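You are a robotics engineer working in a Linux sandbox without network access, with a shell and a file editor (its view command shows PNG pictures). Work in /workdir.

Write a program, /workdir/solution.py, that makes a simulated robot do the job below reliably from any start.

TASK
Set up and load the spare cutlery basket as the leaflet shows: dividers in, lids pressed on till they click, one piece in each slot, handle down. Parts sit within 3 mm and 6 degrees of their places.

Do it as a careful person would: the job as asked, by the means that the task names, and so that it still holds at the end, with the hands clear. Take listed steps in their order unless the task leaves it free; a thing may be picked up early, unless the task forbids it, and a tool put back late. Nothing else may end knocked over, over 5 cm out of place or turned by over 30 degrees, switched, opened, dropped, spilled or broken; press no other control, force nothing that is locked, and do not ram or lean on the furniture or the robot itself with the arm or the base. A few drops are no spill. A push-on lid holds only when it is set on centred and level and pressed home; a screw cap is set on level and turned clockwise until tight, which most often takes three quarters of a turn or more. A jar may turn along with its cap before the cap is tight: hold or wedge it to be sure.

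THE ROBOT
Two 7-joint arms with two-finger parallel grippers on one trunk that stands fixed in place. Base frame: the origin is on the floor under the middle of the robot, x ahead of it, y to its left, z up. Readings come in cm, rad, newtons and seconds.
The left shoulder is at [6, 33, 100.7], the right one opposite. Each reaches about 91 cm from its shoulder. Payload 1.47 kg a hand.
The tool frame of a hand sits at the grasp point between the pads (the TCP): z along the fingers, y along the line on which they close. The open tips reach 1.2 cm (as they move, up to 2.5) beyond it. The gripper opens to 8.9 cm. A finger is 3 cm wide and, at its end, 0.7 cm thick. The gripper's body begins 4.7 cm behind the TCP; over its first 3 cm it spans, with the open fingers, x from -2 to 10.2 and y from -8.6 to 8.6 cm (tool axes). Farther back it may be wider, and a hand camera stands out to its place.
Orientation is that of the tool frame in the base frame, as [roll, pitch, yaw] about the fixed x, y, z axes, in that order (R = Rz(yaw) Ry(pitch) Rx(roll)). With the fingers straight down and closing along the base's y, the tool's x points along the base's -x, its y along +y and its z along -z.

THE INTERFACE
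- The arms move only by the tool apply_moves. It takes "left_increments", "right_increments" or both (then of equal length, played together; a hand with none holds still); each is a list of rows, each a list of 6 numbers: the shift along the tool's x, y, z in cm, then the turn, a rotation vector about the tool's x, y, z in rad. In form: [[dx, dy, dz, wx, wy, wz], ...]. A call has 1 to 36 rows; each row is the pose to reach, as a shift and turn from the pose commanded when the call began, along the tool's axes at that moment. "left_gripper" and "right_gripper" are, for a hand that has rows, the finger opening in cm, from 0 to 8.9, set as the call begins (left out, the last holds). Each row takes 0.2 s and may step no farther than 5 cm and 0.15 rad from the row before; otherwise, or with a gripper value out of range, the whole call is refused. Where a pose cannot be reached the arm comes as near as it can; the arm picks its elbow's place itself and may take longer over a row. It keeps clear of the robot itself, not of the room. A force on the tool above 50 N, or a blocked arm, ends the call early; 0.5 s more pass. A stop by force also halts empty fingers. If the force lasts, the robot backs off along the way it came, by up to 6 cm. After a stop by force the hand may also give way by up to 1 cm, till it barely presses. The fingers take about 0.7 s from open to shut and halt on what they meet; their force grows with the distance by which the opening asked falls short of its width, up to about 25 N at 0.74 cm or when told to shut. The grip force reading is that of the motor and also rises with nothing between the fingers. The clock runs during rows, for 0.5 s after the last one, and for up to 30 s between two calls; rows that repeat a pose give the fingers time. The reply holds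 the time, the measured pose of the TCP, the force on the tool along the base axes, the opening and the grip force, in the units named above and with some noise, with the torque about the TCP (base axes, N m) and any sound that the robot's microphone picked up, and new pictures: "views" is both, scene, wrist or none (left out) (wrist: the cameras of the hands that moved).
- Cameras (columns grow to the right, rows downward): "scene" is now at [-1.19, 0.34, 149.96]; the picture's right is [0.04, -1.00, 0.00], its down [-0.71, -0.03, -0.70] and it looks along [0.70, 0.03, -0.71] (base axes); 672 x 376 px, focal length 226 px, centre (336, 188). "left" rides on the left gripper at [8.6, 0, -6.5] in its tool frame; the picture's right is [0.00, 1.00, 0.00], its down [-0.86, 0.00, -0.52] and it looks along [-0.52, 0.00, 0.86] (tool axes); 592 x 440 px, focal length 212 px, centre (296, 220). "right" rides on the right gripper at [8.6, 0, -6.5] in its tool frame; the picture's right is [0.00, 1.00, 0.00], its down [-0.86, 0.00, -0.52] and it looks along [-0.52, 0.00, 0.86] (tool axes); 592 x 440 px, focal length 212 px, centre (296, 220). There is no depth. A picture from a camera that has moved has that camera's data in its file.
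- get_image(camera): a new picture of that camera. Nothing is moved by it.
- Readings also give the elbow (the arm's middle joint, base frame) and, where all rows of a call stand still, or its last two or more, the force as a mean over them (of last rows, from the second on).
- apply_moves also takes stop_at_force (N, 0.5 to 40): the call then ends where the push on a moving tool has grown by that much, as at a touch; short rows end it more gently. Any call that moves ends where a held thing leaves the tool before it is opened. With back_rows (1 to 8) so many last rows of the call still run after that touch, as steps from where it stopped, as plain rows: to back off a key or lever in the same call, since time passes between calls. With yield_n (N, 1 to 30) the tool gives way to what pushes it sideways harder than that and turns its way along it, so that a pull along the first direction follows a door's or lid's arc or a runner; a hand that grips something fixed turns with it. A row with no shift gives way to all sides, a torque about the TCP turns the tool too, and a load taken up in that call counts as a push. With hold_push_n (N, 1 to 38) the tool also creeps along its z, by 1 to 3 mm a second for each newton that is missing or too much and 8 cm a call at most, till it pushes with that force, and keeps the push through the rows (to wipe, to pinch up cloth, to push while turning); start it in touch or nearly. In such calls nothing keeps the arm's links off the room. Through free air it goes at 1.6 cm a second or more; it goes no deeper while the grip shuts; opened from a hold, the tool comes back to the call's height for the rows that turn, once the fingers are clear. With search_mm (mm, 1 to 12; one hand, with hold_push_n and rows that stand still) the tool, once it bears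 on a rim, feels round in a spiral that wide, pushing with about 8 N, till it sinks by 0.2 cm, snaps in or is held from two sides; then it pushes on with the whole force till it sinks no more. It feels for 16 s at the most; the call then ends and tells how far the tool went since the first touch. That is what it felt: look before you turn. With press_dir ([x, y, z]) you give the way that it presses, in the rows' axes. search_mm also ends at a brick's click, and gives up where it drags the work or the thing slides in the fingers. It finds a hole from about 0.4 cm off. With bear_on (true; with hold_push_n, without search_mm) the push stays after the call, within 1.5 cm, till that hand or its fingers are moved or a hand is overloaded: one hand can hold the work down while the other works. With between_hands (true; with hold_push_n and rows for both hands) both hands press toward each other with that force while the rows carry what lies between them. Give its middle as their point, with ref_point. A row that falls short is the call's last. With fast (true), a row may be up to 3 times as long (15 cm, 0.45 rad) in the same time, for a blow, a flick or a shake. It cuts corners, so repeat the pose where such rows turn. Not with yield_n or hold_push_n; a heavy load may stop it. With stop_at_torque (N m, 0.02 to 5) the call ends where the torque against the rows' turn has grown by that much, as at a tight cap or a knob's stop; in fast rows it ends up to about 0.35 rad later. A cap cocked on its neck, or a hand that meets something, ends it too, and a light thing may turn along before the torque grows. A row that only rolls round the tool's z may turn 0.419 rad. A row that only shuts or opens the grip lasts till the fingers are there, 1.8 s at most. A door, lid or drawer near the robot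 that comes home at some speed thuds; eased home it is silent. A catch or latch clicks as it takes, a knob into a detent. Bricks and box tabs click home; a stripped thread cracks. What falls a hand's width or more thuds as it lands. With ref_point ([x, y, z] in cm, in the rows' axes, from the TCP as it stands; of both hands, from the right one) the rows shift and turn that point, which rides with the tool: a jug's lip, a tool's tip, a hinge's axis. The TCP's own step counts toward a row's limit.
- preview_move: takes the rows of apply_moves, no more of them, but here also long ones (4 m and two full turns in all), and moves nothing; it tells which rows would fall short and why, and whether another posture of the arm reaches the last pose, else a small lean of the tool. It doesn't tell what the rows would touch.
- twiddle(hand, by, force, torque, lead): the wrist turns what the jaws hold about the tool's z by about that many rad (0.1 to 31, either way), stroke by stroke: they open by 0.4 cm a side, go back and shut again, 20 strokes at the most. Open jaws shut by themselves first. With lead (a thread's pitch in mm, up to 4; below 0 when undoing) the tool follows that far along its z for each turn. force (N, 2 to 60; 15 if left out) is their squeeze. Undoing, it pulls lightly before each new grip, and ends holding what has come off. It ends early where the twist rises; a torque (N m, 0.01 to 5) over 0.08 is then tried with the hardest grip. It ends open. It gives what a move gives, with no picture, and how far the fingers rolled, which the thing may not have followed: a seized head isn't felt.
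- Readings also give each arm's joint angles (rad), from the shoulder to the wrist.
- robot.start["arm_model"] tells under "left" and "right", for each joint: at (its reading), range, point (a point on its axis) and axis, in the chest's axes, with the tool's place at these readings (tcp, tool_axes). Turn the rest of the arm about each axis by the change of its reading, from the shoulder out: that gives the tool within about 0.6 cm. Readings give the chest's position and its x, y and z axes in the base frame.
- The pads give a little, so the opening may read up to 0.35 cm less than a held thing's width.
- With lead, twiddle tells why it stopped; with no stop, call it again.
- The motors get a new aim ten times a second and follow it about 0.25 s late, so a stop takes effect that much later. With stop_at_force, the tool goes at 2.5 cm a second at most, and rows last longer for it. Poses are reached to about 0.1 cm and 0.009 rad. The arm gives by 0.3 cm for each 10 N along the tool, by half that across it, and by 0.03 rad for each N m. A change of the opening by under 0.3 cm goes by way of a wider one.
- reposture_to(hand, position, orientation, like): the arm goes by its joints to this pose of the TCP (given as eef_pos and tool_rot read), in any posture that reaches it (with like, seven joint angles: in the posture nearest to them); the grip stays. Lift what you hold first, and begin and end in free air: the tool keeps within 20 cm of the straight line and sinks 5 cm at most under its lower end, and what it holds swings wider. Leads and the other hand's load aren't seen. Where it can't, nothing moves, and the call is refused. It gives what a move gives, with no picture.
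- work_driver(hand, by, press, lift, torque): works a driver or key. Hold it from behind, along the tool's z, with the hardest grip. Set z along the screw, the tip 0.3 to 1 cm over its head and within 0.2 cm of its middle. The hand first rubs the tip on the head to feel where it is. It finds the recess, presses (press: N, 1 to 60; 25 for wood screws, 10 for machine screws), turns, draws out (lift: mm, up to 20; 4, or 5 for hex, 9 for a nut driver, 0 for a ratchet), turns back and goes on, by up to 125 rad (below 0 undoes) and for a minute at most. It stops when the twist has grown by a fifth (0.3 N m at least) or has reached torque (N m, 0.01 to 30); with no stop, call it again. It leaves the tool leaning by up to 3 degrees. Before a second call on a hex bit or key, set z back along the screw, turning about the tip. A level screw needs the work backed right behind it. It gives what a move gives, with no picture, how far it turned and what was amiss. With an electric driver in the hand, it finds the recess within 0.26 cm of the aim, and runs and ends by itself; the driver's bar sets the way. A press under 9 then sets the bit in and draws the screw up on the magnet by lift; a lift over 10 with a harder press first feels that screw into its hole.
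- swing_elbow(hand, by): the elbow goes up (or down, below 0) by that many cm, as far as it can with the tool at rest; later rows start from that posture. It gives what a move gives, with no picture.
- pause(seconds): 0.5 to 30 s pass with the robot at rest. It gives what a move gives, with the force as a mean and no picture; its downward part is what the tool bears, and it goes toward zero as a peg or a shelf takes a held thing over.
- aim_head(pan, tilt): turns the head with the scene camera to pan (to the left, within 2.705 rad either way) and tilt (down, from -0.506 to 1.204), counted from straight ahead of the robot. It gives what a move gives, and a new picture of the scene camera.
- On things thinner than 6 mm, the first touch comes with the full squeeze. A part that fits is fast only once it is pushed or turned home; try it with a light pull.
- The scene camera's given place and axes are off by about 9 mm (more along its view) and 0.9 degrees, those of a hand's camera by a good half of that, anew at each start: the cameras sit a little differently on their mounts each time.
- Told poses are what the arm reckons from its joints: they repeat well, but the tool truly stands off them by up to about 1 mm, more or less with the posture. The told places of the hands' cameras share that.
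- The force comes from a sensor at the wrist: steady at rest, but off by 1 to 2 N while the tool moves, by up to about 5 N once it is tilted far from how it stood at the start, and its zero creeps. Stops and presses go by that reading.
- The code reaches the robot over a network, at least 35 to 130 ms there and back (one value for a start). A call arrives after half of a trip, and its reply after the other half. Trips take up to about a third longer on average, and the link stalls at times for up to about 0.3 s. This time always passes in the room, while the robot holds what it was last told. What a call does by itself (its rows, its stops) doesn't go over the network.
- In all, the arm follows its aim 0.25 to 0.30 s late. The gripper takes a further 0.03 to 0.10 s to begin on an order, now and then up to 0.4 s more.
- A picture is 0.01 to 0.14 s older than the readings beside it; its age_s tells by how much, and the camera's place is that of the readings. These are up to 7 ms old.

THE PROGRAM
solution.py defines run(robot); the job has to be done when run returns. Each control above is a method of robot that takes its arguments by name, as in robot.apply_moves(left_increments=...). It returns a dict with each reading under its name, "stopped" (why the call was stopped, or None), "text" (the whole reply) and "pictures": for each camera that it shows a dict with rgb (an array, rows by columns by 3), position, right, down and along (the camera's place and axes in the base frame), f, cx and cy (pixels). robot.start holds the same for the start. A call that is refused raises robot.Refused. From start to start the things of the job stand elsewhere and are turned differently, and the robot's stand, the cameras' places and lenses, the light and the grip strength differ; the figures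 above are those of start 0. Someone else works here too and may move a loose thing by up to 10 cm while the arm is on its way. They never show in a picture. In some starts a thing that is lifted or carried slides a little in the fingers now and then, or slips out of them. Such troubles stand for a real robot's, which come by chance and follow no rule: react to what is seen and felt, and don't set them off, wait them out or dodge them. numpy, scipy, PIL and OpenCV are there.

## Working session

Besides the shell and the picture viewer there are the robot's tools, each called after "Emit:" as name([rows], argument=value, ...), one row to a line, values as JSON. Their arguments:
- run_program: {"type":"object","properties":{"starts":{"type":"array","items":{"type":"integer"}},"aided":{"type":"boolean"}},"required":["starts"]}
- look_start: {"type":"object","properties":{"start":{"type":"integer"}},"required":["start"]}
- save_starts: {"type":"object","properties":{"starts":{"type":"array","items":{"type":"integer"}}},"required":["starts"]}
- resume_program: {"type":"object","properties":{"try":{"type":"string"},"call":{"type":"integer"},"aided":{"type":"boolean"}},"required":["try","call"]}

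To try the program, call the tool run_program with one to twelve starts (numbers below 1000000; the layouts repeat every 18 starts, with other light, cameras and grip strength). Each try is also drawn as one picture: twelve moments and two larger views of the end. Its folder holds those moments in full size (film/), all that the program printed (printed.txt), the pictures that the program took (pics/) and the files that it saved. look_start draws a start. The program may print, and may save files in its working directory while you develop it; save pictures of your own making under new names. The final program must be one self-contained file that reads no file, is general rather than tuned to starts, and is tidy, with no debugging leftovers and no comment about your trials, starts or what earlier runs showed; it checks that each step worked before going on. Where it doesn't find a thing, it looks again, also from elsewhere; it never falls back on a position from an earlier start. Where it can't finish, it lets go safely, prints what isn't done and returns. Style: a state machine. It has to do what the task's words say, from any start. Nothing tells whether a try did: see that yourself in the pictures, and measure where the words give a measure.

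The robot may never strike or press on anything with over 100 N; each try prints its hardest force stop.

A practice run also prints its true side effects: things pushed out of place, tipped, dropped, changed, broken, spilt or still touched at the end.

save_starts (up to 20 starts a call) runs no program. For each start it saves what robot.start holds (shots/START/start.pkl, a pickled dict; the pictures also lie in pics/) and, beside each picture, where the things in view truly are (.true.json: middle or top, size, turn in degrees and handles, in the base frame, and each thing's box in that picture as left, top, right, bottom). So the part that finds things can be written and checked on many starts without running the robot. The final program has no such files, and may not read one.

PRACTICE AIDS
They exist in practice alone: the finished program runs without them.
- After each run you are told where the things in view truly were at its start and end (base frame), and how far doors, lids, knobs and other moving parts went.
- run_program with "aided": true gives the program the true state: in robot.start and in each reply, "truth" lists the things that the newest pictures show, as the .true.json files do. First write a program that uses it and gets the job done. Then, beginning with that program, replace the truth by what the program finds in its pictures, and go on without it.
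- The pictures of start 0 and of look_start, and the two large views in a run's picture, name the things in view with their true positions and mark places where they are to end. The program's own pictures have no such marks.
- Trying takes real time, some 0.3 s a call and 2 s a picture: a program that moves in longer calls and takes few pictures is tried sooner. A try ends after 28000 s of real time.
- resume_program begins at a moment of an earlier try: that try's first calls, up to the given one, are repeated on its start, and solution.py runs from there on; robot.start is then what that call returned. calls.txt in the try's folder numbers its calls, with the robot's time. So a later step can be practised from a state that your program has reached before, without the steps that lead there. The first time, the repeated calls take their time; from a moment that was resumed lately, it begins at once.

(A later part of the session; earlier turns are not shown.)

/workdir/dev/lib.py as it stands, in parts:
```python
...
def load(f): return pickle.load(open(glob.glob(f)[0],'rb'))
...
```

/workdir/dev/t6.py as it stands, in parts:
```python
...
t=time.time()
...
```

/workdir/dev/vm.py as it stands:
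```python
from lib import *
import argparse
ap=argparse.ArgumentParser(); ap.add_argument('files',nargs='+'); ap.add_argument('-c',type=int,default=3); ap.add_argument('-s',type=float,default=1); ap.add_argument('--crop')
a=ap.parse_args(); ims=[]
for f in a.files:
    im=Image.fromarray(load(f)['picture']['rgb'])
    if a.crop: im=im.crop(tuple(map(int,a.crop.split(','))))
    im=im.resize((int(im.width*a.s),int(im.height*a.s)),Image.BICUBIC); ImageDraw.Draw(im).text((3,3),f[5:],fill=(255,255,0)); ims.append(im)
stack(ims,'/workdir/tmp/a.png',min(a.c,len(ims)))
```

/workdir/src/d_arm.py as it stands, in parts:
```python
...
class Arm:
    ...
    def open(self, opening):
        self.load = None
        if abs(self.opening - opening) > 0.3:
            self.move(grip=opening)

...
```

Emit:
run_program(starts=[6,0,1,8], aided=true)

```text
start 6: the program ran to its end; ended at 81 s after 34 calls; force stops 0; side effects: none; picture: runs/010_start6/film.png
truly, at the start (base frame, cm): basket divider middle [43.0, -0.3, 78.4], turned -90.0 degrees; basket divider middle [43.0, -5.5, 78.4], turned -90.0 degrees; basket divider middle [43.0, -10.7, 78.4], turned -90.0 degrees; dinner fork middle [58.3, 36.0, 76.2], turned -90.0 degrees; dinner fork middle [58.3, 31.6, 76.2], turned -90.0 degrees; dinner fork middle [58.3, 27.2, 76.2], turned -90.0 degrees; soup spoon middle [58.0, 22.4, 76.1], turned -90.0 degrees; soup spoon middle [58.0, 17.3, 76.1], turned -90.0 degrees; soup spoon middle [58.0, 12.2, 76.1], turned -90.0 degrees; cake fork middle [56.1, -23.8, 76.2], turned -90.0 degrees; cake fork middle [56.1, -28.2, 76.2], turned -90.0 degrees; cake fork middle [56.1, -32.6, 76.2], turned -90.0 degrees; coffee spoon middle [55.9, -37.1, 76.2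], turned -90.0 degrees; coffee spoon middle [55.9, -41.5, 76.2], turned -90.0 degrees; coffee spoon middle [55.9, -45.9, 76.2], turned -90.0 degrees; slotted lid middle [42.8, 36.3, 75.9], turned 12.0 degrees
truly, at the end (base frame, cm): basket divider middle [43.0, -0.3, 78.4], turned -90.0 degrees; basket divider middle [43.0, -5.5, 78.4], turned -90.0 degrees; basket divider middle [43.0, -10.7, 78.4], turned -90.0 degrees; dinner fork middle [58.3, 36.0, 76.2], turned -90.0 degrees; dinner fork middle [58.3, 31.6, 76.2], turned -90.0 degrees; dinner fork middle [58.3, 27.2, 76.2], turned -90.0 degrees; soup spoon middle [58.0, 22.4, 76.1], turned -90.0 degrees; soup spoon middle [58.0, 17.3, 76.1], turned -90.0 degrees; soup spoon middle [58.0, 12.2, 76.1], turned -90.0 degrees; cake fork middle [56.1, -23.8, 76.2], turned -90.0 degrees; cake fork middle [56.1, -28.2, 76.2], turned -90.0 degrees; cake fork middle [56.1, -32.6, 76.2], turned -90.0 degrees; coffee spoon middle [55.9, -37.1, 76.2], turned -90.0 degrees; coffee spoon middle [55.9, -41.5, 76.2], turned -90.0 degrees; coffee spoon middle [55.9, -45.9, 76.2], turned -90.0 degrees; slotted lid middle [42.8, 36.3, 75.9], turned 12.0 degrees
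.01  0.01  0.57]
     loose soup spoon [48.48 22.38 76.19 -0.01  0.02 -0.34]
     loose divider [63.77 21.74 74.8   0.    0.   90.17]
     loose soup spoon [48.71 17.2  76.19 -0.01  0.05 -0.37]
     loose lid [40.5  12.36 74.79 -0.25  0.47 86.12]
     loose soup spoon [48.68 12.13 76.19 -0.    0.1  -0.45]
     loose divider [42.93 -0.33 74.79 -0.    0.03 -0.36]
     loose divider [42.96 -5.51 74.79 -0.    0.02 -0.08]
     loose divider [ 42.88 -10.69  74.79   0.     0.04  -0.21]
     loose lid [ 39.54 -20.52  74.69   0.96   1.05 137.03]
     loose cake fork [ 48.51 -23.42  76.19   0.     0.11   0.4 ]
     loose cake fork [ 48.54 -27.8   76.19   0.     0.07   0.41]
     loose cake fork [ 48.56 -32.25  76.19   0.     0.06   0.2 ]
     loose coffee spoon [ 48.58 -36.81  76.19   0.     0.04   0.52]
     loose coffee spoon [ 48.51 -41.21  76.2    0.01   0.     0.01]
     loose coffee spoon [ 48.67 -45.67  76.2   -0.     0.01  -0.06]
     loose lid [ 53.   -57.42  74.24   0.98   0.31  22.59]
== choose divider 1 (call 29, cpu 17, real 104)
     plan left [63.75 29.39 74.8   0.    0.   90.09] (180, 0, False)
== pick divider 1 (call 29, cpu 17, real 104)
  30 t74 l app 1 [34.91, 44.26, 105.28] F [-0.4, -1.2, -0.7] w 2.41 q [-0.3, -0.7, -0.2, 2.4, 0.2, 1.3, -1.2]
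  31 t76 r rep  [34.91, -44.31, 105.31] F [0.1, -0.3, 0.6] w 0.0 q [-0.4, -0.7, -0.1, 2.4, 0.2, 1.3, -1.2]
  32 t78 l rep  [63.76, 29.93, 91.12] F [-0.8, -0.1, -0.1] w 2.41 q [-0.1, 0.4, 0.1, 1.7, 0.3, 1.1, -1.7]
  look v0033_pick_l.pkl
     fit divider share 0.33 moved [ 0.01 -0.24 -0.  ] [ 0.   -0.01  2.55] at [56.71 26.   74.8 ] [ 0.   -0.01  2.55]
     fit divider share 0.44 moved [ 0.25 -0.17 -0.01] [ 0.   -0.03  0.23] at [56.5  29.37 74.79] [ 0.   -0.03  0.23]
     fit divider share 0.35 moved [ 0.01 -0.22  0.  ] [0.   0.   0.76] at [56.25 22.42 74.8 ] [0.   0.   0.76]
     fit divider share 0.45 moved [ 0.   -0.17  0.  ] [0.   0.   1.39] at [58.2  22.47 74.8 ] [0.   0.   1.39]
divider 1: the divider is not where it was
== recover divider 1 (call 33, cpu 19, real 114)
== finish divider 1 (call 33, cpu 19, real 114)
  34 t81 l rep  [34.89, 44.3, 105.26] F [-0.1, -1.3, -0.5] w 2.41 q [-0.4, -0.7, -0.1, 2.4, 0.2, 1.3, -1.2]
Not done: divider 1, divider 2, divider 3, lid 1, lid 2, lid 3, lid 4, dinner fork 1, dinner fork 2, dinner fork 3, soup spoon 1, soup spoon 2, soup spoon 3, cake fork 1, cake fork 2, cake fork 3, coffee spoon 1, coffee spoon 2, coffee spoon 3
real 116.52470350265503 cpu 18.870040278

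start 0: the program ran to its end; ended at 76 s after 31 calls; force stops 0; side effects: none; picture: runs/010_start0/film.png
truly, at the start (base frame, cm): basket divider middle [63.0, -0.3, 78.4], turned -90.0 degrees; basket divider middle [63.0, -5.5, 78.4], turned -90.0 degrees; basket divider middle [63.0, -10.7, 78.4], turned -90.0 degrees; dinner fork middle [78.3, 36.0, 76.2], turned -90.0 degrees; dinner fork middle [78.3, 31.6, 76.2], turned -90.0 degrees; dinner fork middle [78.3, 27.2, 76.2], turned -90.0 degrees; soup spoon middle [78.0, 22.4, 76.1], turned -90.0 degrees; soup spoon middle [78.0, 17.3, 76.1], turned -90.0 degrees; soup spoon middle [78.0, 12.2, 76.1], turned -90.0 degrees; cake fork middle [76.1, -23.8, 76.2], turned -90.0 degrees; cake fork middle [76.1, -28.2, 76.2], turned -90.0 degrees; cake fork middle [76.1, -32.6, 76.2], turned -90.0 degrees; coffee spoon middle [75.9, -37.1, 76.2], turned -90.0 degrees; coffee spoon middle [75.9, -41.5, 76.2], turned -90.0 degrees; coffee spoon middle [75.9, -45.9, 76.2], turned -90.0 degrees; slotted lid middle [60.2, 40.5, 75.7], turned -130.0 degrees
truly, at the end (base frame, cm): basket divider middle [63.0, -0.3, 78.4], turned -90.0 degrees; basket divider middle [63.0, -5.5, 78.4], turned -90.0 degrees; basket divider middle [63.0, -10.7, 78.4], turned -90.0 degrees; dinner fork middle [78.3, 36.0, 76.2], turned -90.0 degrees; dinner fork middle [78.3, 31.6, 76.2], turned -90.0 degrees; dinner fork middle [78.3, 27.2, 76.2], turned -90.0 degrees; soup spoon middle [78.0, 22.4, 76.1], turned -90.0 degrees; soup spoon middle [78.0, 17.3, 76.1], turned -90.0 degrees; soup spoon middle [78.0, 12.2, 76.1], turned -90.0 degrees; cake fork middle [76.1, -23.8, 76.2], turned -90.0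 degrees; cake fork middle [76.1, -28.2, 76.2], turned -90.0 degrees; cake fork middle [76.1, -32.6, 76.2], turned -90.0 degrees; coffee spoon middle [75.9, -37.1, 76.2], turned -90.0 degrees; coffee spoon middle [75.9, -41.5, 76.2], turned -90.0 degrees; coffee spoon middle [75.9, -45.9, 76.2], turned -90.0 degrees; slotted lid middle [60.2, 40.5, 75.7], turned -130.0 degrees
0.5, 1.0]
  look v0025_search_r.pkl
  26 t62 r rep  [54.05, -40.58, 96.77] F [0.5, -0.1, 0.3] w 0.0 q [-0.1, -0.2, -0.1, 2.5, 0.2, 0.3, -0.4]
  look v0027_search_r.pkl
     loose lid [ 60.02  40.57  74.33   3.41   2.19 141.14]
     loose dinner fork [68.3  31.67 76.19  0.01  0.01  0.02]
     loose dinner fork [68.31 27.25 76.2   0.01  0.01 -0.01]
     loose soup spoon [68.54 22.44 76.2  -0.    0.01 -0.16]
     loose soup spoon [68.28 17.29 76.19 -0.01  0.02  0.06]
     loose lid [60.09 14.13 74.96 -0.77 -0.56 70.8 ]
     loose soup spoon [68.43 12.2  76.19 -0.    0.07 -0.41]
     loose divider [62.78 -0.22 74.79 -0.    0.04  0.04]
     loose divider [63.03 -5.52 74.79  0.    0.03  0.31]
     loose divider [ 63.03 -10.7   74.79   0.     0.03   0.  ]
     loose lid [ 60.49 -23.01  74.81  -0.49   0.39  91.96]
     loose cake fork [ 68.56 -23.74  76.2    0.     0.05   0.33]
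     loose cake fork [ 68.56 -28.14  76.19   0.     0.11   0.43]
     loose cake fork [ 68.58 -32.53  76.19   0.01   0.06   0.27]
     loose coffee spoon [ 68.51 -37.06  76.19   0.     0.02   0.23]
     loose coffee spoon [ 68.51 -41.44  76.2    0.     0.01  -0.22]
     loose lid [ 60.89 -43.76  74.96  -0.35   0.08  56.67]
     loose coffee spoon [ 68.77 -45.9   76.19  -0.     0.04  -0.34]
== choose divider 1 (call 27, cpu 17, real 92)
     plan right [62.78 -0.22 74.79 -0.    0.04  0.04] (0, 1, False)
== pick divider 1 (call 27, cpu 18, real 93)
  28 t68 r app 1 [54.08, -40.54, 96.76] F [0.1, 0.0, -0.1] w 2.4 q [-0.1, -0.2, -0.1, 2.5, 0.2, 0.3, -0.3]
  29 t71 r rep  [60.63, -0.3, 90.93] F [0.3, -0.1, -0.1] w 2.4 q [0.7, 0.4, -0.1, 1.9, -0.4, 0.5, 0.9]
  look v0030_pick_r.pkl
     T basket divider [63.0, -0.3, 78.4] -90.0 0 [74.8, 82.1]
     T basket divider [63.0, -5.5, 78.4] -90.0 0 [74.8, 82.1]
     T basket divider [63.0, -10.7, 78.4] -90.0 0 [74.8, 82.1]
     fit divider share 0.93 moved [-0.02 -0.19 -0.  ] [0.   0.   0.24] at [62.91 -5.52 74.8 ] [0.   0.   0.24]
divider 1: the divider is not where it was
== recover divider 1 (call 30, cpu 18, real 102)
== finish divider 1 (call 30, cpu 18, real 102)
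  31 t76 r rep  [34.92, -44.23, 105.32] F [0.1, -0.1, -0.1] w 2.4 q [-0.4, -0.7, -0.1, 2.4, 0.2, 1.3, -1.2]
Not done: divider 1, divider 2, divider 3, lid 1, lid 2, lid 3, lid 4, dinner fork 1, dinner fork 2, dinner fork 3, soup spoon 1, soup spoon 2, soup spoon 3, cake fork 1, cake fork 2, cake fork 3, coffee spoon 1, coffee spoon 2, coffee spoon 3
real 106.36166501045227 cpu 18.67017008

start 1: the program ran to its end; ended at 313 s after 169 calls; force stops 0; side effects: cb dinner fork0 is still touched; picture: runs/010_start1/film.png
truly, at the start (base frame, cm): basket divider middle [53.0, 4.7, 78.4], turned -90.0 degrees; basket divider middle [53.0, -0.5, 78.4], turned -90.0 degrees; basket divider middle [53.0, -5.7, 78.4], turned -90.0 degrees; dinner fork middle [68.3, 41.0, 76.2], turned -90.0 degrees; dinner fork middle [68.3, 36.6, 76.2], turned -90.0 degrees; dinner fork middle [68.3, 32.2, 76.2], turned -90.0 degrees; soup spoon middle [68.0, 27.4, 76.1], turned -90.0 degrees; soup spoon middle [68.0, 22.3, 76.1], turned -90.0 degrees; soup spoon middle [68.0, 17.2, 76.1], turned -90.0 degrees; cake fork middle [66.1, -18.8, 76.2], turned -90.0 degrees; cake fork middle [66.1, -23.2, 76.2], turned -90.0 degrees; cake fork middle [66.1, -27.6, 76.2], turned -90.0 degrees; coffee spoon middle [65.9, -32.1, 76.2], turned -90.0 degrees; coffee spoon middle [65.9, -36.5, 76.2], turned -90.0 degrees; coffee spoon middle [65.9, -40.9, 76.2], turned -90.0 degrees; slotted lid middle [50.5, 35.0, 75.9], turned 3.0 degrees
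truly, at the end (base frame, cm): dinner fork middle [68.3, 41.1, 82.3], turned -91.0 degrees; dinner fork middle [68.3, 36.6, 76.2], turned -90.0 degrees; dinner fork middle [68.3, 32.2, 76.2], turned -90.0 degrees; soup spoon middle [68.0, 27.4, 76.1], turned -90.0 degrees; soup spoon middle [68.0, 22.3, 76.1], turned -90.0 degrees; soup spoon middle [68.0, 17.2, 76.1], turned -90.0 degrees; cake fork middle [66.1, -18.8, 76.2], turned -90.0 degrees; cake fork middle [66.1, -23.2, 76.2], turned -90.0 degrees; cake fork middle [66.1, -27.6, 76.2], turned -90.0 degrees; coffee spoon middle [65.9, -32.1, 76.2], turned -90.0 degrees; coffee spoon middle [65.9, -36.5, 76.2], turned -90.0 degrees; coffee spoon middle [65.9, -40.9, 76.2], turned -90.0 degrees; slotted lid middle [69.5, 6.6, 83.7], turned -90.0 degrees; slotted lid middle [69.5, 0.7, 83.8], turned 90.0 degrees; slotted lid middle [69.4, -5.4, 83.7], turned 90.0 degrees; slotted lid middle [69.4, -11.4, 83.7], turned 90.0 degrees
 -0.0, 1.6, -0.2, 0.6, 0.5]
  160 t298 r app 21 [69.9, -11.2, 86.43] F [-1.0, -1.3, 2.4] w 2.6 q [0.4, 0.6, -0.0, 1.6, -0.2, 0.6, 0.5] heard: snap stopped in row 21 (right hand): the force on the tool changed by as much as was asked; the commanded pose now lies on the row's line, as far along as the tool got
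  161 t300 r app 4 [65.21, -11.21, 91.53] F [0.6, -0.3, 0.4] w 2.6 q [0.4, 0.4, -0.0, 1.8, -0.2, 0.6, 0.5]
  look v0162_press_lid_r.pkl
     fit assembly share 0.62 moved [ 0.04  0.03 -0.  ] [0.01 0.02 0.15] at [69.38 -2.26 74.8 ] [ 0.01  0.02 -0.11]
     fit lid share 0.79 moved [-0.02 -0.05  0.04] [ 0.21 -0.78 -0.25] at [ 69.35 -11.31  82.73] [ 0.21 -0.78 -0.36]
== choose dinner fork 1 (call 162, cpu 35, real 374)
     plan left [58.47 41.17 76.19  0.    0.03 -0.25] (0, 0, False)
== pick dinner fork 1 (call 162, cpu 36, real 374)
  163 t304 r rep  [34.91, -44.24, 105.32] F [0.2, -0.2, 0.3] w 2.6 q [-0.4, -0.7, -0.1, 2.4, 0.2, 1.3, -1.2]
  164 t306 l rep  [61.1, 41.13, 87.11] F [-0.4, 0.4, -0.7] w 2.6 q [-0.2, 0.2, 0.1, 2.3, 0.3, 0.2, -0.4]
  look v0165_pick_l.pkl
     T dinner fork [68.3, 41.0, 76.2] -90.0 90 [75.8, 76.7]
     T dinner fork [68.3, 36.6, 76.2] -90.0 90 [75.8, 76.7]
     T dinner fork [68.3, 32.2, 76.2] -90.0 90 [75.8, 76.7]
     fit dinner fork share 0.92 moved [-0.07 -0.04 -0.04] [ 0.07 -0.01  0.21] at [59.21 41.24 76.16] [  0.07  -0.01 179.78]
     fit dinner fork share 0.64 moved [ 0.35  0.01 -0.53] [ 0.43 -0.89 -2.8 ] at [59.28 36.87 75.74] [  0.45  -0.88 178.27]
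     fit dinner fork share 0.69 moved [-0.01 -0.06  0.1 ] [ 0.14 -0.46 -0.35] at [59.14 32.48 76.34] [  0.14  -0.46 179.32]
  166 t308 l app 4 [61.17, 41.29, 81.04] F [-0.2, 0.9, -0.6] w 2.6 q [-0.3, 0.4, 0.2, 2.3, 0.4, -0.0, -0.5]
  167 t310 l app 9 [61.16, 41.23, 78.09] F [-0.2, 0.9, -0.7] w 2.6 q [-0.3, 0.4, 0.2, 2.3, 0.4, -0.1, -0.5]
  168 t311 l app 1 [61.16, 41.24, 78.1] F [-0.1, 0.9, -0.2] w 1.4 q [-0.3, 0.4, 0.2, 2.3, 0.4, -0.1, -0.5]
  169 t312 l app 5 [61.16, 41.21, 84.14] F [-0.3, 0.6, -0.6] w 1.4 q [-0.3, 0.3, 0.1, 2.3, 0.3, 0.1, -0.5]
== hand_over dinner fork 1 (call 169, cpu 36, real 385)
dinner fork 1: the left arm found no free way
== recover dinner fork 1 (call 169, cpu 39, real 388)
== finish dinner fork 1 (call 169, cpu 39, real 388)
Not done: dinner fork 1, dinner fork 2, dinner fork 3, soup spoon 1, soup spoon 2, soup spoon 3, cake fork 1, cake fork 2, cake fork 3, coffee spoon 1, coffee spoon 2, coffee spoon 3
real 388.1161675453186 cpu 39.083959391

start 8: the program ran to its end; ended at 85 s after 39 calls; force stops 0; side effects: cb divider0 is still touched; picture: runs/010_start8/film.png
truly, at the start (base frame, cm): basket divider middle [48.0, -10.3, 78.4], turned -90.0 degrees; basket divider middle [48.0, -15.5, 78.4], turned -90.0 degrees; basket divider middle [48.0, -20.7, 78.4], turned -90.0 degrees; dinner fork middle [63.3, 26.0, 76.2], turned -90.0 degrees; dinner fork middle [63.3, 21.6, 76.2], turned -90.0 degrees; dinner fork middle [63.3, 17.2, 76.2], turned -90.0 degrees; soup spoon middle [63.0, 12.4, 76.1], turned -90.0 degrees; soup spoon middle [63.0, 7.3, 76.1], turned -90.0 degrees; soup spoon middle [63.0, 2.2, 76.1], turned -90.0 degrees; cake fork middle [61.1, -33.8, 76.2], turned -90.0 degrees;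 cake fork middle [61.1, -38.2, 76.2], turned -90.0 degrees; cake fork middle [61.1, -42.6, 76.2], turned -90.0 degrees; coffee spoon middle [60.9, -47.1, 76.2], turned -90.0 degrees; coffee spoon middle [60.9, -51.5, 76.2], turned -90.0 degrees; coffee spoon middle [60.9, -55.9, 76.2], turned -90.0 degrees; slotted lid middle [48.3, 28.3, 75.9], turned 174.0 degrees
truly, at the end (base frame, cm): basket divider middle [64.3, -11.3, 88.4], turned -90.0 degrees; basket divider middle [48.0, -15.5, 78.4], turned -90.0 degrees; basket divider middle [48.0, -20.7, 78.4], turned -90.0 degrees; dinner fork middle [63.3, 26.0, 76.2], turned -90.0 degrees; dinner fork middle [63.3, 21.6, 76.2], turned -90.0 degrees; dinner fork middle [63.3, 17.2, 76.2], turned -90.0 degrees; soup spoon middle [63.0, 12.4, 76.1], turned -90.0 degrees; soup spoon middle [63.0, 7.3, 76.1], turned -90.0 degrees; soup spoon middle [63.0, 2.2, 76.1], turned -90.0 degrees; cake fork middle [61.1, -33.8, 76.2], turned -90.0 degrees; cake fork middle [61.1, -38.2, 76.2], turned -90.0 degrees; cake fork middle [61.1, -42.6, 76.2], turned -90.0 degrees; coffee spoon middle [60.9, -47.1, 76.2], turned -90.0 degrees; coffee spoon middle [60.9, -51.5, 76.2], turned -90.0 degrees; coffee spoon middle [60.9, -55.9, 76.2], turned -90.0 degrees; slotted lid middle [48.3, 28.3, 75.9], turned 174.0 degrees
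loose cake fork [ 53.53 -42.49  76.19   0.01   0.06   0.48]
     loose coffee spoon [ 53.45 -47.04  76.2   -0.     0.03   0.48]
     loose lid [ 45.43 -50.16  75.01  -0.38   0.24  87.12]
     loose coffee spoon [ 53.41 -51.41  76.2    0.01   0.01   0.11]
     loose coffee spoon [ 53.72 -55.88  76.2   -0.     0.01   0.01]
== choose divider 1 (call 29, cpu 17, real 101)
     plan right [ 48.11 -10.22  74.8   -0.    -0.01   0.29] (0, 0, False)
== pick divider 1 (call 29, cpu 17, real 101)
  30 t72 r app 1 [38.99, -50.62, 96.85] F [0.2, -0.1, 0.1] w 2.41 q [-0.5, -0.6, -0.1, 2.8, 0.4, 0.6, -0.9]
  31 t75 r rep  [47.45, -10.2, 91.16] F [0.4, -0.3, 0.1] w 2.41 q [0.5, -0.1, 0.1, 2.3, -0.2, 0.6, 0.7]
  look v0032_pick_r.pkl
     T basket divider [48.0, -10.3, 78.4] -90.0 0 [74.8, 82.1]
     T basket divider [48.0, -15.5, 78.4] -90.0 0 [74.8, 82.1]
     T basket divider [48.0, -20.7, 78.4] -90.0 0 [74.8, 82.1]
     fit divider share 1.00 moved [-0.09 -0.16  0.  ] [0.   0.   0.09] at [ 47.87 -15.47  74.8 ] [0.   0.   0.09]
     fit divider share 0.89 moved [-0.08  0.1  -0.03] [-0.   -0.09  0.27] at [ 47.88 -10.27  74.77] [-0.   -0.09  0.27]
  33 t77 r app 4 [47.19, -10.3, 85.16] F [0.2, -0.1, 0.3] w 2.41 q [0.5, 0.1, 0.1, 2.4, -0.3, 0.5, 0.8]
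  34 t79 r app 9 [47.32, -10.26, 82.12] F [0.0, -0.1, 0.1] w 2.41 q [0.5, 0.1, 0.0, 2.4, -0.4, 0.4, 0.8]
  35 t80 r app 1 [47.31, -10.26, 82.12] F [0.2, -0.4, 0.3] w 0.41 q [0.5, 0.1, 0.0, 2.4, -0.4, 0.4, 0.9]
  36 t82 r app 6 [47.27, -10.24, 88.16] F [0.2, -0.3, -0.1] w 0.41 q [0.5, -0.0, 0.1, 2.4, -0.3, 0.6, 0.7]
== insert_divider divider 1 (call 36, cpu 18, real 118)
  37 t84 r app 3 [47.24, -10.24, 93.18] F [0.3, -0.1, 0.1] w 0.41 q [0.5, -0.1, 0.1, 2.3, -0.2, 0.7, 0.7]
  38 t85 r rep  [63.61, -11.32, 92.1] F [0.1, -0.5, -0.1] w 0.41 q [0.4, 0.4, 0.0, 1.8, -0.2, 0.8, 0.5]
  look v0039_insert_divider_r.pkl
     T basket divider [64.3, -11.4, 88.4] -90.0 0 [84.7, 92.1]
     fit divider share 0.47 moved [-0.12  0.01  0.  ] [-0.   -0.    0.02] at [ 64.14 -11.33  84.76] [-0.14 -0.13  0.49]
divider 1: the divider does not sit in the fingers as it should
== recover divider 1 (call 39, cpu 19, real 125)
== finish divider 1 (call 39, cpu 19, real 125)
Not done: divider 1, divider 2, divider 3, lid 1, lid 2, lid 3, lid 4, dinner fork 1, dinner fork 2, dinner fork 3, soup spoon 1, soup spoon 2, soup spoon 3, cake fork 1, cake fork 2, cake fork 3, coffee spoon 1, coffee spoon 2, coffee spoon 3
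real 124.50753951072693 cpu 18.836938377
```

```bash
cd /workdir && python3 dev/vm.py runs/010_start0/v0030* runs/010_start8/v0032* runs/010_start8/v0039* runs/010_start1/v*insert_div* -c 3 -s 1.5 --crop 96,0,496,300; grep -v "^  [0-9]" runs/010_start1/printed.txt | sed -n '38,200p' | cut -c1-170
```

```text
== choose divider 1 (call 29, cpu 17, real 102)
     plan left [52.9   4.73 74.79  0.    0.04  0.48] (0, 0, False)
== pick divider 1 (call 29, cpu 17, real 102)
  look v0033_pick_l.pkl
     T basket divider [53.0, 4.7, 78.4] -90.0 0 [74.8, 82.1]
     T basket divider [53.0, -0.5, 78.4] -90.0 0 [74.8, 82.1]
     T basket divider [53.0, -5.7, 78.4] -90.0 0 [74.8, 82.1]
     fit divider share 1.00 moved [ 0.07 -0.08  0.  ] [-0.   -0.   -0.47] at [52.83 -0.3  74.8 ] [-0.   -0.   -0.47]
     fit divider share 1.00 moved [-0.03 -0.19 -0.03] [ 0.   -0.11 -0.43] at [52.88  4.84 74.77] [ 0.   -0.11 -0.43]
== insert_divider divider 1 (call 37, cpu 18, real 124)
  look v0040_insert_divider_l.pkl
     T basket divider [69.2, 3.7, 88.4] -90.0 0 [84.7, 92.0]
     fit divider share 0.73 moved [-0.09  0.23 -0.02] [-0.    0.01  0.07] at [69.    3.98 84.7 ] [ 0.09 -0.01 -0.31]
     fit assembly share 0.94 moved [0.1  0.06 0.02] [-0.   -0.01 -0.04] at [69.13 -2.24 74.82] [-0.   -0.01 -0.36]
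  look v0046_insert_divider_l.pkl
     T basket divider [69.4, 3.4, 78.8] -90.0 0 [75.2, 82.5]
     fit assembly share 0.97 moved [ 0.02 -0.12  0.  ] [-0.03 -0.03 -0.23] at [69.15 -2.36 74.8 ] [-0.03 -0.03 -0.6 ]
     fit divider share 0.93 moved [ 0.04  0.   -0.12] [ 0.   -0.38  0.01] at [69.3   3.64 75.08] [-0.   -0.38 -0.58]
== choose divider 2 (call 46, cpu 19, real 148)
     plan right [52.99 -0.46 74.81 -0.   -0.03  0.39] (0, 0, False)
== pick divider 2 (call 46, cpu 20, real 149)
  look v0050_pick_r.pkl
     T basket divider [53.0, -0.5, 78.4] -90.0 0 [74.8, 82.1]
     T basket divider [53.0, -5.7, 78.4] -90.0 0 [74.8, 82.1]
     fit divider share 1.00 moved [ 0.03 -0.1   0.  ] [-0.   -0.    0.08] at [52.87 -5.66 74.8 ] [-0.   -0.    0.08]
     fit divider share 0.98 moved [ 0.07 -0.04 -0.  ] [0.   0.   0.11] at [52.91 -0.51 74.8 ] [0.   0.   0.11]
== insert_divider divider 2 (call 54, cpu 21, real 164)
  look v0057_insert_divider_r.pkl
     T basket divider [69.4, 3.4, 78.8] -90.0 0 [75.2, 82.5]
     T basket divider [69.2, -2.5, 88.3] -91.0 0 [84.6, 92.0]
     fit divider share 0.78 moved [0.07 0.03 0.  ] [-0.   -0.    0.07] at [69.25 -2.37 84.7 ] [-0.09 -0.01 -0.53]
     fit assembly share 0.94 moved [ 0.05 -0.08 -0.04] [ 0.07 -0.04  0.39] at [69.2  -2.43 74.76] [ 0.07 -0.04 -0.2 ]
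  look v0063_insert_divider_r.pkl
     T basket divider [69.4, 3.5, 78.8] -90.0 0 [75.2, 82.5]
     T basket divider [69.2, -2.5, 78.8] -90.0 0 [75.2, 82.5]
     fit assembly share 0.95 moved [ 0.02 -0.02  0.02] [ 0.07 -0.12 -0.02] at [69.23 -2.45 74.82] [ 0.07 -0.12 -0.23]
     fit divider share 0.78 moved [-0.17 -0.01 -0.18] [ 0.   -1.51 -0.42] at [69.24 -2.47 75.04] [ 0.01 -1.51 -0.65]
== choose divider 3 (call 63, cpu 22, real 182)
     plan right [52.94 -5.64 74.79  0.    0.05  0.12] (0, 0, False)
== pick divider 3 (call 63, cpu 22, real 182)
  look v0065_pick_r.pkl
     T basket divider [53.0, -5.7, 78.4] -90.0 0 [74.8, 82.1]
     fit divider share 0.95 moved [-0.03 -0.05 -0.  ] [0.   0.   0.03] at [52.91 -5.69 74.8 ] [0.   0.   0.03]
== insert_divider divider 3 (call 69, cpu 23, real 192)
  look v0072_insert_divider_r.pkl
     T basket divider [69.4, 3.5, 78.8] -90.0 0 [75.2, 82.5]
     T basket divider [69.2, -2.5, 78.8] -90.0 0 [75.2, 82.5]
     T basket divider [69.2, -8.5, 88.3] -90.0 0 [84.6, 92.0]
     fit divider share 0.73 moved [-0.16 -0.15 -0.01] [0.   0.   0.11] at [69.06 -8.55 84.67] [ 0.09 -0.06  0.02]
     fit assembly share 0.91 moved [-0.    0.02  0.03] [ 0.09 -0.09  0.02] at [69.22 -2.43 74.83] [ 0.09 -0.09 -0.21]
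  look v0078_insert_divider_r.pkl
     T basket divider [69.4, 3.6, 78.8] -90.0 0 [75.2, 82.5]
     T basket divider [69.3, -2.4, 78.8] -90.0 0 [75.2, 82.5]
     T basket divider [69.4, -8.4, 78.8] -91.0 0 [75.2, 82.5]
     fit assembly share 0.87 moved [0.07 0.1  0.06] [ 0.12 -0.13 -0.07] at [69.3  -2.33 74.86] [ 0.12 -0.13 -0.28]
     fit divider share 0.97 moved [ 0.04 -0.02 -0.08] [ 0.   -0.48  0.04] at [69.36 -8.37 75.19] [-0.   -0.48 -0.24]
== choose lid 1 (call 78, cpu 24, real 215)
     plan left [50.45 35.11 75.08 -0.03  0.24 92.68] (0, 0, False)
== pick lid 1 (call 78, cpu 24, real 216)
  look v0082_pick_l.pkl
     T slotted lid [50.5, 35.0, 75.9] 3.0 0 [74.8, 77.0]
     fit lid share 0.88 moved [-0.03 -0.02  0.24] [-0.22  0.68  2.65] at [50.47 35.08 75.04] [-0.21  0.68 92.65]
== set_lid lid 1 (call 86, cpu 25, real 230)
  look v0089_set_lid_l.pkl
     T slotted lid [69.2, 6.7, 86.6] -90.0 1 [85.4, 87.7]
     fit lid share 0.66 moved [-0.19  0.17 -0.13] [ 0.34  0.38 -0.13] at [69.07  6.84 85.53] [ 0.1   0.67 -0.33]
     fit assembly share 0.97 moved [-0.12  0.06 -0.03] [-0.   -0.   -0.29] at [69.16 -2.28 74.77] [-0.   -0.   -0.57]
== press_lid lid 1 (call 93, cpu 26, real 242)
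  look v0094_press_lid_l.pkl
     T slotted lid [69.4, 6.6, 83.8] -90.0 0 [82.7, 84.9]
     fit assembly share 0.96 moved [ 0.   -0.02  0.02] [-0.03  0.   -0.08] at [69.17 -2.3  74.82] [-0.03  0.   -0.65]
     fit lid share 0.83 moved [-0.01  0.    0.16] [-0.81 -0.2   0.16] at [69.26  6.7  82.88] [-0.81 -0.2  -0.49]
  look v0099_press_lid_l.pkl
     T slotted lid [69.4, 6.6, 83.7] -90.0 0 [82.6, 84.8]
     fit assembly share 0.95 moved [0.03 0.   0.01] [-0.   -0.03 -0.05] at [69.2  -2.3  74.81] [-0.   -0.03 -0.71]
     fit lid share 0.78 moved [ 0.01  0.03 -0.03] [-0.17 -0.2   0.31] at [69.32  6.73 82.68] [-0.17 -0.2  -0.4 ]
== choose lid 2 (call 99, cpu 26, real 254)
     plan right [48.1  19.15 74.92 -0.41  1.21 98.37] (0, 0, False)
== pick lid 2 (call 99, cpu 27, real 255)
  look v0103_pick_r.pkl
     fit lid share 0.80 moved [-0.   -0.08  0.18] [-0.2   0.56 -3.16] at [48.18 18.92 74.98] [-0.21  0.56 98.84]
== set_lid lid 2 (call 107, cpu 27, real 270)
  look v0111_set_lid_r.pkl
     T slotted lid [69.4, 6.6, 83.7] -90.0 0 [82.6, 84.8]
     fit lid share 0.72 moved [-0.03 -0.09 -0.17] [-0.19 -0.24  0.08] at [69.23  0.58 85.61] [-0.28 -0.52 -0.75]
     fit assembly share 0.82 moved [ 0.03 -0.07 -0.  ] [0.09 0.01 0.35] at [69.23 -2.36 74.8 ] [ 0.09  0.01 -0.36]
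== press_lid lid 2 (call 115, cpu 29, real 287)
  look v0116_press_lid_r.pkl
     T slotted lid [69.4, 6.6, 83.7] -90.0 0 [82.6, 84.8]
     fit assembly share 0.87 moved [ 0.04  0.   -0.02] [ 0.07 -0.01 -0.03] at [69.27 -2.36 74.78] [ 0.07 -0.01 -0.39]
     fit lid share 0.69 moved [-0.01  0.03  0.24] [-0.14 -0.88 -0.04] at [69.28  0.66 82.91] [-0.14 -0.88 -0.42]
  look v0121_press_lid_r.pkl
     T slotted lid [69.4, 6.6, 83.7] -90.0 0 [82.6, 84.8]
     fit assembly share 0.86 moved [ 0.04  0.01 -0.02] [ 0.06 -0.01 -0.  ] at [69.31 -2.35 74.78] [ 0.06 -0.01 -0.39]
     fit lid share 0.77 moved [0.01 0.02 0.17] [-0.01 -1.14 -0.09] at [69.34  0.66 82.86] [-0.01 -1.14 -0.48]
== choose lid 3 (call 121, cpu 30, real 301)
     plan right [ 47.99 -15.27  74.93  -0.64  -0.08  73.01] (0, 0, False)
== pick lid 3 (call 121, cpu 30, real 301)
  look v0124_pick_r.pkl
     fit lid share 0.77 moved [0.12 0.04 0.06] [ 0.04 -0.28  0.99] at [ 47.99 -15.4   74.86] [ 0.04 -0.28 72.99]
== set_lid lid 3 (call 128, cpu 31, real 312)
  look v0132_set_lid_r.pkl
     fit lid share 0.74 moved [-0.09 -0.1  -0.09] [-0.37 -0.67 -0.12] at [69.19 -5.54 85.71] [-0.29 -0.5  -0.77]
     fit assembly share 0.64 moved [-0.02  0.03  0.01] [ 0.05 -0.02 -0.02] at [69.29 -2.32 74.81] [ 0.05 -0.02 -0.41]
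== press_lid lid 3 (call 136, cpu 32, real 328)
  look v0137_press_lid_r.pkl
     fit assembly share 0.73 moved [ 0.03 -0.   -0.01] [ 0.08 -0.02  0.  ] at [69.32 -2.32 74.79] [ 0.08 -0.02 -0.41]
     fit lid share 0.76 moved [-0.  -0.   0.2] [-0.1  -0.52 -0.02] at [69.3  -5.34 82.89] [-0.1  -0.52 -0.43]
  look v0142_press_lid_r.pkl
     T slotted lid [69.5, 6.6, 83.7] -90.0 0 [82.6, 84.8]
     fit assembly share 0.70 moved [0.01 0.02 0.02] [ 0.06 -0.01  0.1 ] at [69.33 -2.31 74.82] [ 0.06 -0.01 -0.31]
     fit lid share 0.73 moved [-0.   -0.02  0.07] [-0.29 -1.16 -0.08] at [69.31 -5.34 82.79] [-0.29 -1.16 -0.38]
== choose lid 4 (call 142, cpu 33, real 340)
     plan right [ 52.6  -38.68  75.01  -0.77  -0.11  83.21] (180, 0, False)
== pick lid 4 (call 142, cpu 33, real 341)
  look v0145_pick_r.pkl
     fit lid share 0.76 moved [0.09 0.05 0.13] [-0.15  0.45 -0.72] at [ 52.55 -38.58  74.93] [-0.15  0.45 83.28]
     fit lid share 0.42 moved [-0.19  0.18  0.1 ] [-0.86 -1.82 -6.75] at [ 52.16 -41.87  74.9 ] [-0.76 -1.87 83.26]
== set_lid lid 4 (call 149, cpu 34, real 350)
  look v0152_set_lid_r.pkl
     fit lid share 0.74 moved [-0.07 -0.1  -0.2 ] [-0.15 -1.01  0.07] at [ 69.27 -11.41  85.63] [ 0.15 -1.12  0.06]
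     fit assembly share 0.56 moved [-0.01  0.03  0.  ] [ 0.03 -0.06 -0.13] at [69.33 -2.28 74.8 ] [ 0.03 -0.06 -0.44]
== press_lid lid 4 (call 156, cpu 34, real 364)
  look v0157_press_lid_r.pkl
     fit assembly share 0.71 moved [ 0.02 -0.    0.02] [ 0.02 -0.    0.19] at [69.34 -2.28 74.82] [ 0.02 -0.   -0.25]
     fit lid share 0.80 moved [-0.02 -0.03  0.18] [ 0.12 -0.88 -0.36] at [ 69.29 -11.32  82.9 ] [ 0.13 -0.88 -0.61]
  look v0162_press_lid_r.pkl
     fit assembly share 0.62 moved [ 0.04  0.03 -0.  ] [0.01 0.02 0.15] at [69.38 -2.26 74.8 ] [ 0.01  0.02 -0.11]
     fit lid share 0.79 moved [-0.02 -0.05  0.04] [ 0.21 -0.78 -0.25] at [ 69.35 -11.31  82.73] [ 0.21 -0.78 -0.36]
== choose dinner fork 1 (call 162, cpu 35, real 374)
     plan left [58.47 41.17 76.19  0.    0.03 -0.25] (0, 0, False)
== pick dinner fork 1 (call 162, cpu 36, real 374)
  look v0165_pick_l.pkl
     T dinner fork [68.3, 41.0, 76.2] -90.0 90 [75.8, 76.7]
     T dinner fork [68.3, 36.6, 76.2] -90.0 90 [75.8, 76.7]
     T dinner fork [68.3, 32.2, 76.2] -90.0 90 [75.8, 76.7]
     fit dinner fork share 0.92 moved [-0.07 -0.04 -0.04] [ 0.07 -0.01  0.21] at [59.21 41.24 76.16] [  0.07  -0.01 179.78]
     fit dinner fork share 0.64 moved [ 0.35  0.01 -0.53] [ 0.43 -0.89 -2.8 ] at [59.28 36.87 75.74] [  0.45  -0.88 178.27]
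     fit dinner fork share 0.69 moved [-0.01 -0.06  0.1 ] [ 0.14 -0.46 -0.35] at [59.14 32.48 76.34] [  0.14  -0.46 179.32]
== hand_over dinner fork 1 (call 169, cpu 36, real 385)
dinner fork 1: the left arm found no free way
== recover dinner fork 1 (call 169, cpu 39, real 388)
== finish dinner fork 1 (call 169, cpu 39, real 388)
Not done: dinner fork 1, dinner fork 2, dinner fork 3, soup spoon 1, soup spoon 2, soup spoon 3, cake fork 1, cake fork 2, cake fork 3, coffee spoon 1, coffee spoon 2, co
real 388.1161675453186 cpu 39.083959391
```

View /workdir/tmp/a.png

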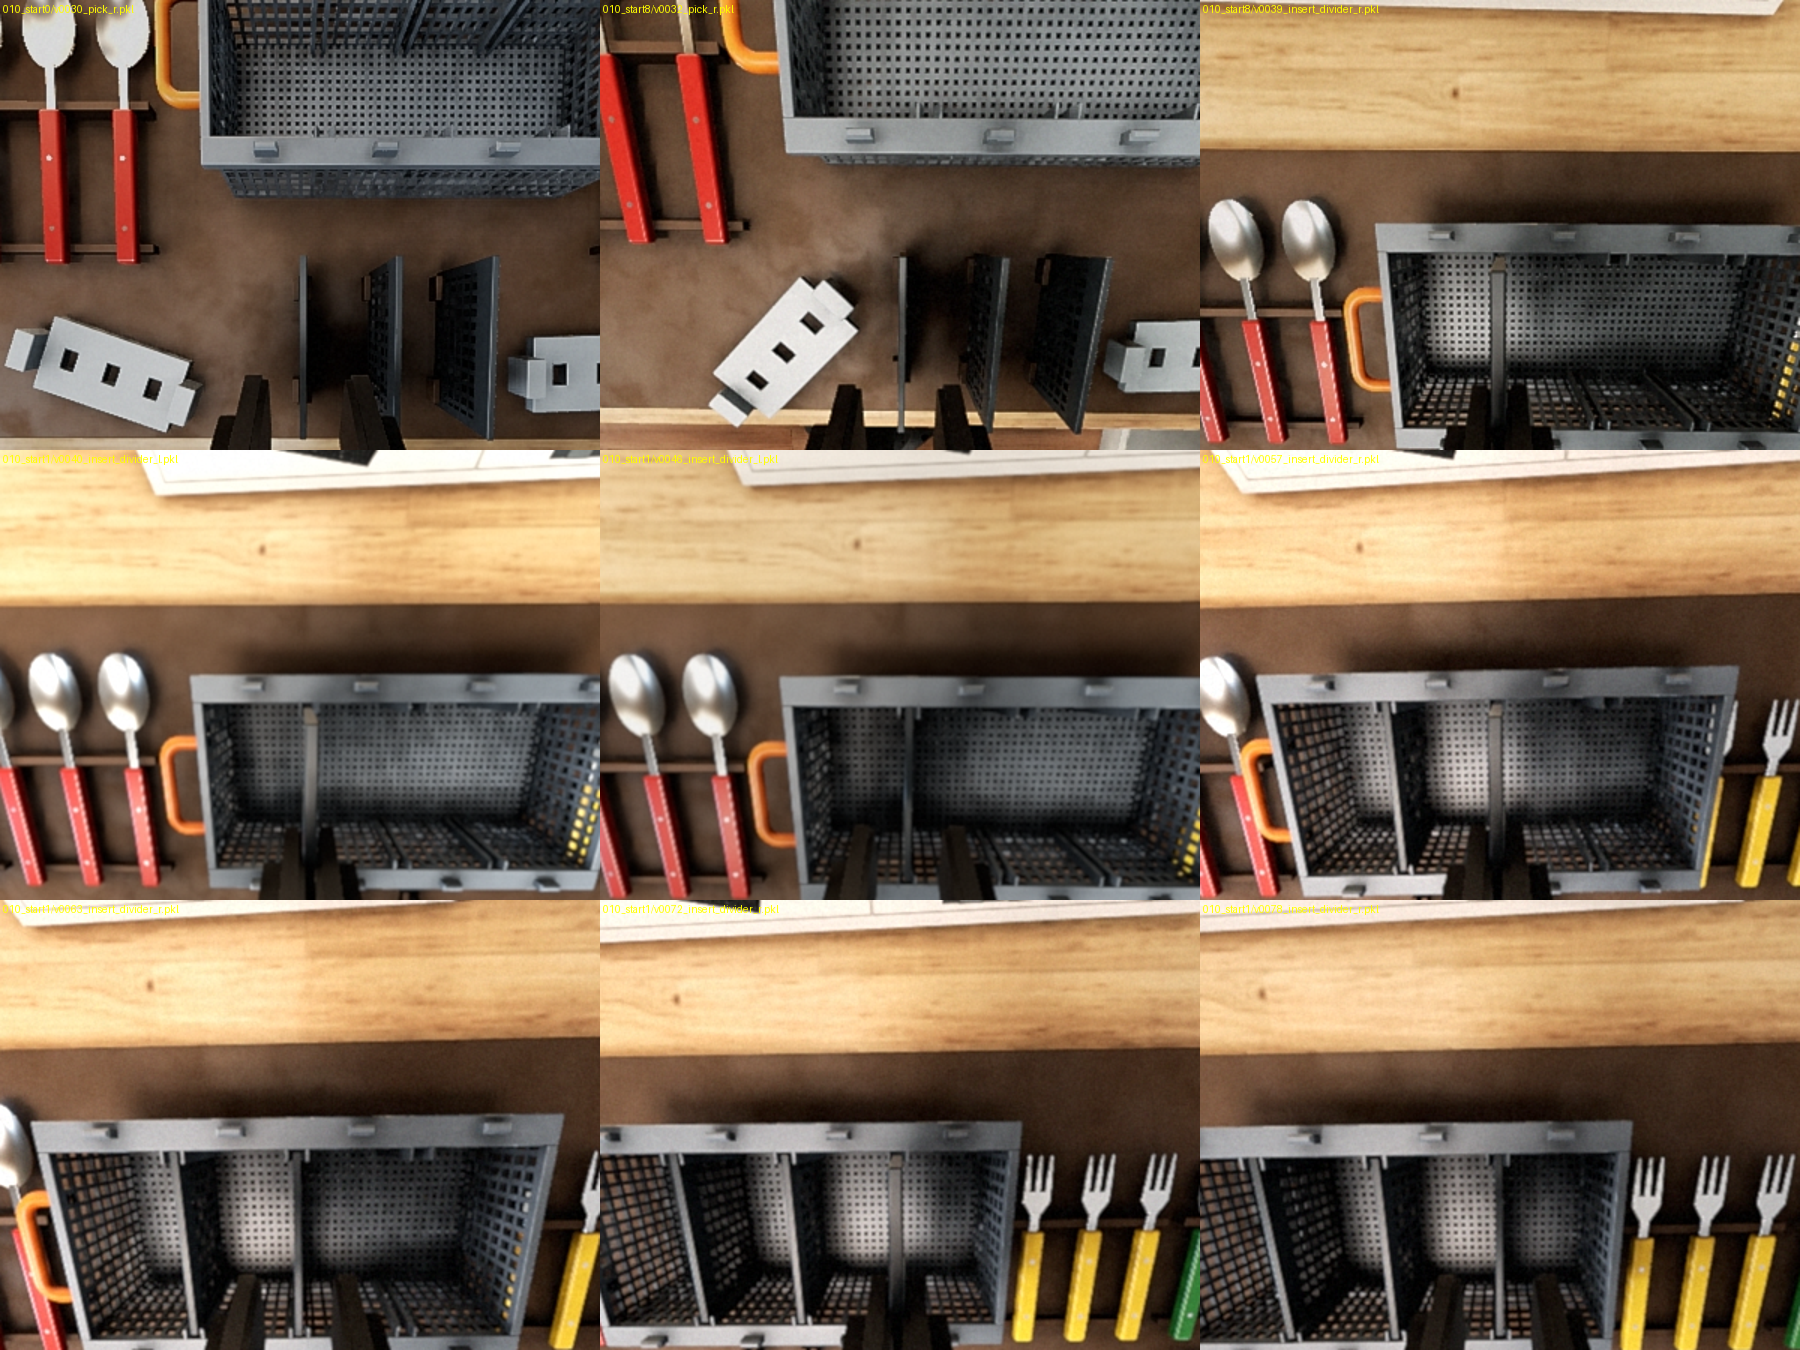

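```bash
cd /workdir && python3 - <<'EOF'
import json,glob
for i in range(18):
    f=glob.glob(f'shots/{i}/pics/*scene*.true.json')[0]
    d=json.load(open(f))
    if i==0: print(json.dumps(d)[:900])
    items=d if isinstance(d,list) else d.get('things',d)
    print(i,[ (t['name'][:7],t['centre'][:2],t['yaw']) for t in items if 'lid' in t['name'] or 'basket' ==t['name']])
EOF
ls shots/0 shots/0/pics; cat dev/t6.py | head -30
```

```text
{"time_s": 0.0, "things": [{"name": "basket divider", "centre": [63.0, -0.3, 78.4], "size": [0.4, 10.2, 7.3], "yaw": -90.0, "tilt": 0, "foot_top_z": [74.8, 82.1], "box": [339, 187, 341, 216]}, {"name": "basket divider", "centre": [63.0, -5.5, 78.4], "size": [0.4, 10.2, 7.3], "yaw": -90.0, "tilt": 0, "foot_top_z": [74.8, 82.1], "box": [351, 188, 354, 217]}, {"name": "basket divider", "centre": [63.0, -10.7, 78.4], "size": [0.4, 10.2, 7.3], "yaw": -90.0, "tilt": 0, "foot_top_z": [74.8, 82.1], "box": [363, 188, 367, 217]}, {"name": "dinner fork", "centre": [78.3, 36.0, 76.2], "size": [2.5, 0.9, 19.6], "yaw": -90.0, "tilt": 90, "foot_top_z": [75.8, 76.7], "box": [258, 166, 272, 194]}, {"name": "dinner fork", "centre": [78.3, 31.6, 76.2], "size": [2.5, 0.9, 19.6], "yaw": -90.0, "tilt": 90, "foot_top_z": [75.8, 76.7], "box": [268, 166, 281, 194]}, {"name": "dinner fork", "centre": [78.3, 27.2,
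0 [('slotted', [60.2, 40.5], -130.0)]
1 [('slotted', [50.5, 35.0], 3.0)]
2 [('slotted', [45.1, 49.3], 159.0)]
3 [('slotted', [45.5, 25.0], 3.0)]
4 [('slotted', [61.9, 37.8], 161.0)]
5 [('slotted', [43.2, 48.1], -180.0)]
6 [('slotted', [42.8, 36.3], 12.0)]
7 [('slotted', [62.9, 48.4], -127.0)]
8 [('slotted', [48.3, 28.3], 174.0)]
9 [('slotted', [54.6, 43.3], 130.0)]
10 [('slotted', [45.5, 25.0], 3.0)]
11 [('slotted', [44.2, 27.2], 47.0)]
12 [('slotted', [44.0, 44.8], 46.0)]
13 [('slotted', [40.5, 35.0], 3.0)]
14 [('slotted', [43.0, 43.2], 157.0)]
15 [('slotted', [56.4, 31.9], 176.0)]
16 [('slotted', [46.0, 33.1], 0.0)]
17 [('slotted', [59.2, 41.7], -48.0)]
shots/0:
pics
start.pkl

shots/0/pics:
000_left.json
000_left.png
000_left.true.json
000_right.json
000_right.png
000_right.true.json
000_scene.json
000_scene.png
000_scene.true.json
from lib import *
L=linkages()
t=time.time()
for X0,Y0 in ((43,-5.5),(48,4.5),(48,-15.5),(53,-.5),(58,-.5),(63,-5.5),(63,4.5),(68,0)):
    B=shift(X0+16.2,Y0-1.95,MAT_Z)
    print(X0,Y0)
    for h in L:
        o=[]
        for st in STEPS:
            if st.kind in PIECES: G=[st.kind.head_grip()]
            else: G=[g.tool for g in st.kind.grips(None)]
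            s=L[h].strains(np.array([raised(B@st.place@g,u) for g in G for u in (0,10)])).reshape(-1,2).max(1)
            o.append(('%.1f'%s.min())+('' if len(G)==1 else '/%d'%s.argmin()))
        print('  ',h[0],*o)
print(time.time()-t)
# release heights
for k,st in enumerate(STEPS):
    if st.kind in PIECES:
        obs=[b for s in STEPS[7:k] for b in boxes_at(s.place,s.kind.boxes)]
        P=skin(hand_boxes(st.kind.head_width+.9),.4)
        print(st.label,[round(float(clearance(placed(raised(st.place@st.kind.head_grip(),u),P),obs)),2) for u in np.arange(0,4.1,.5)])
```

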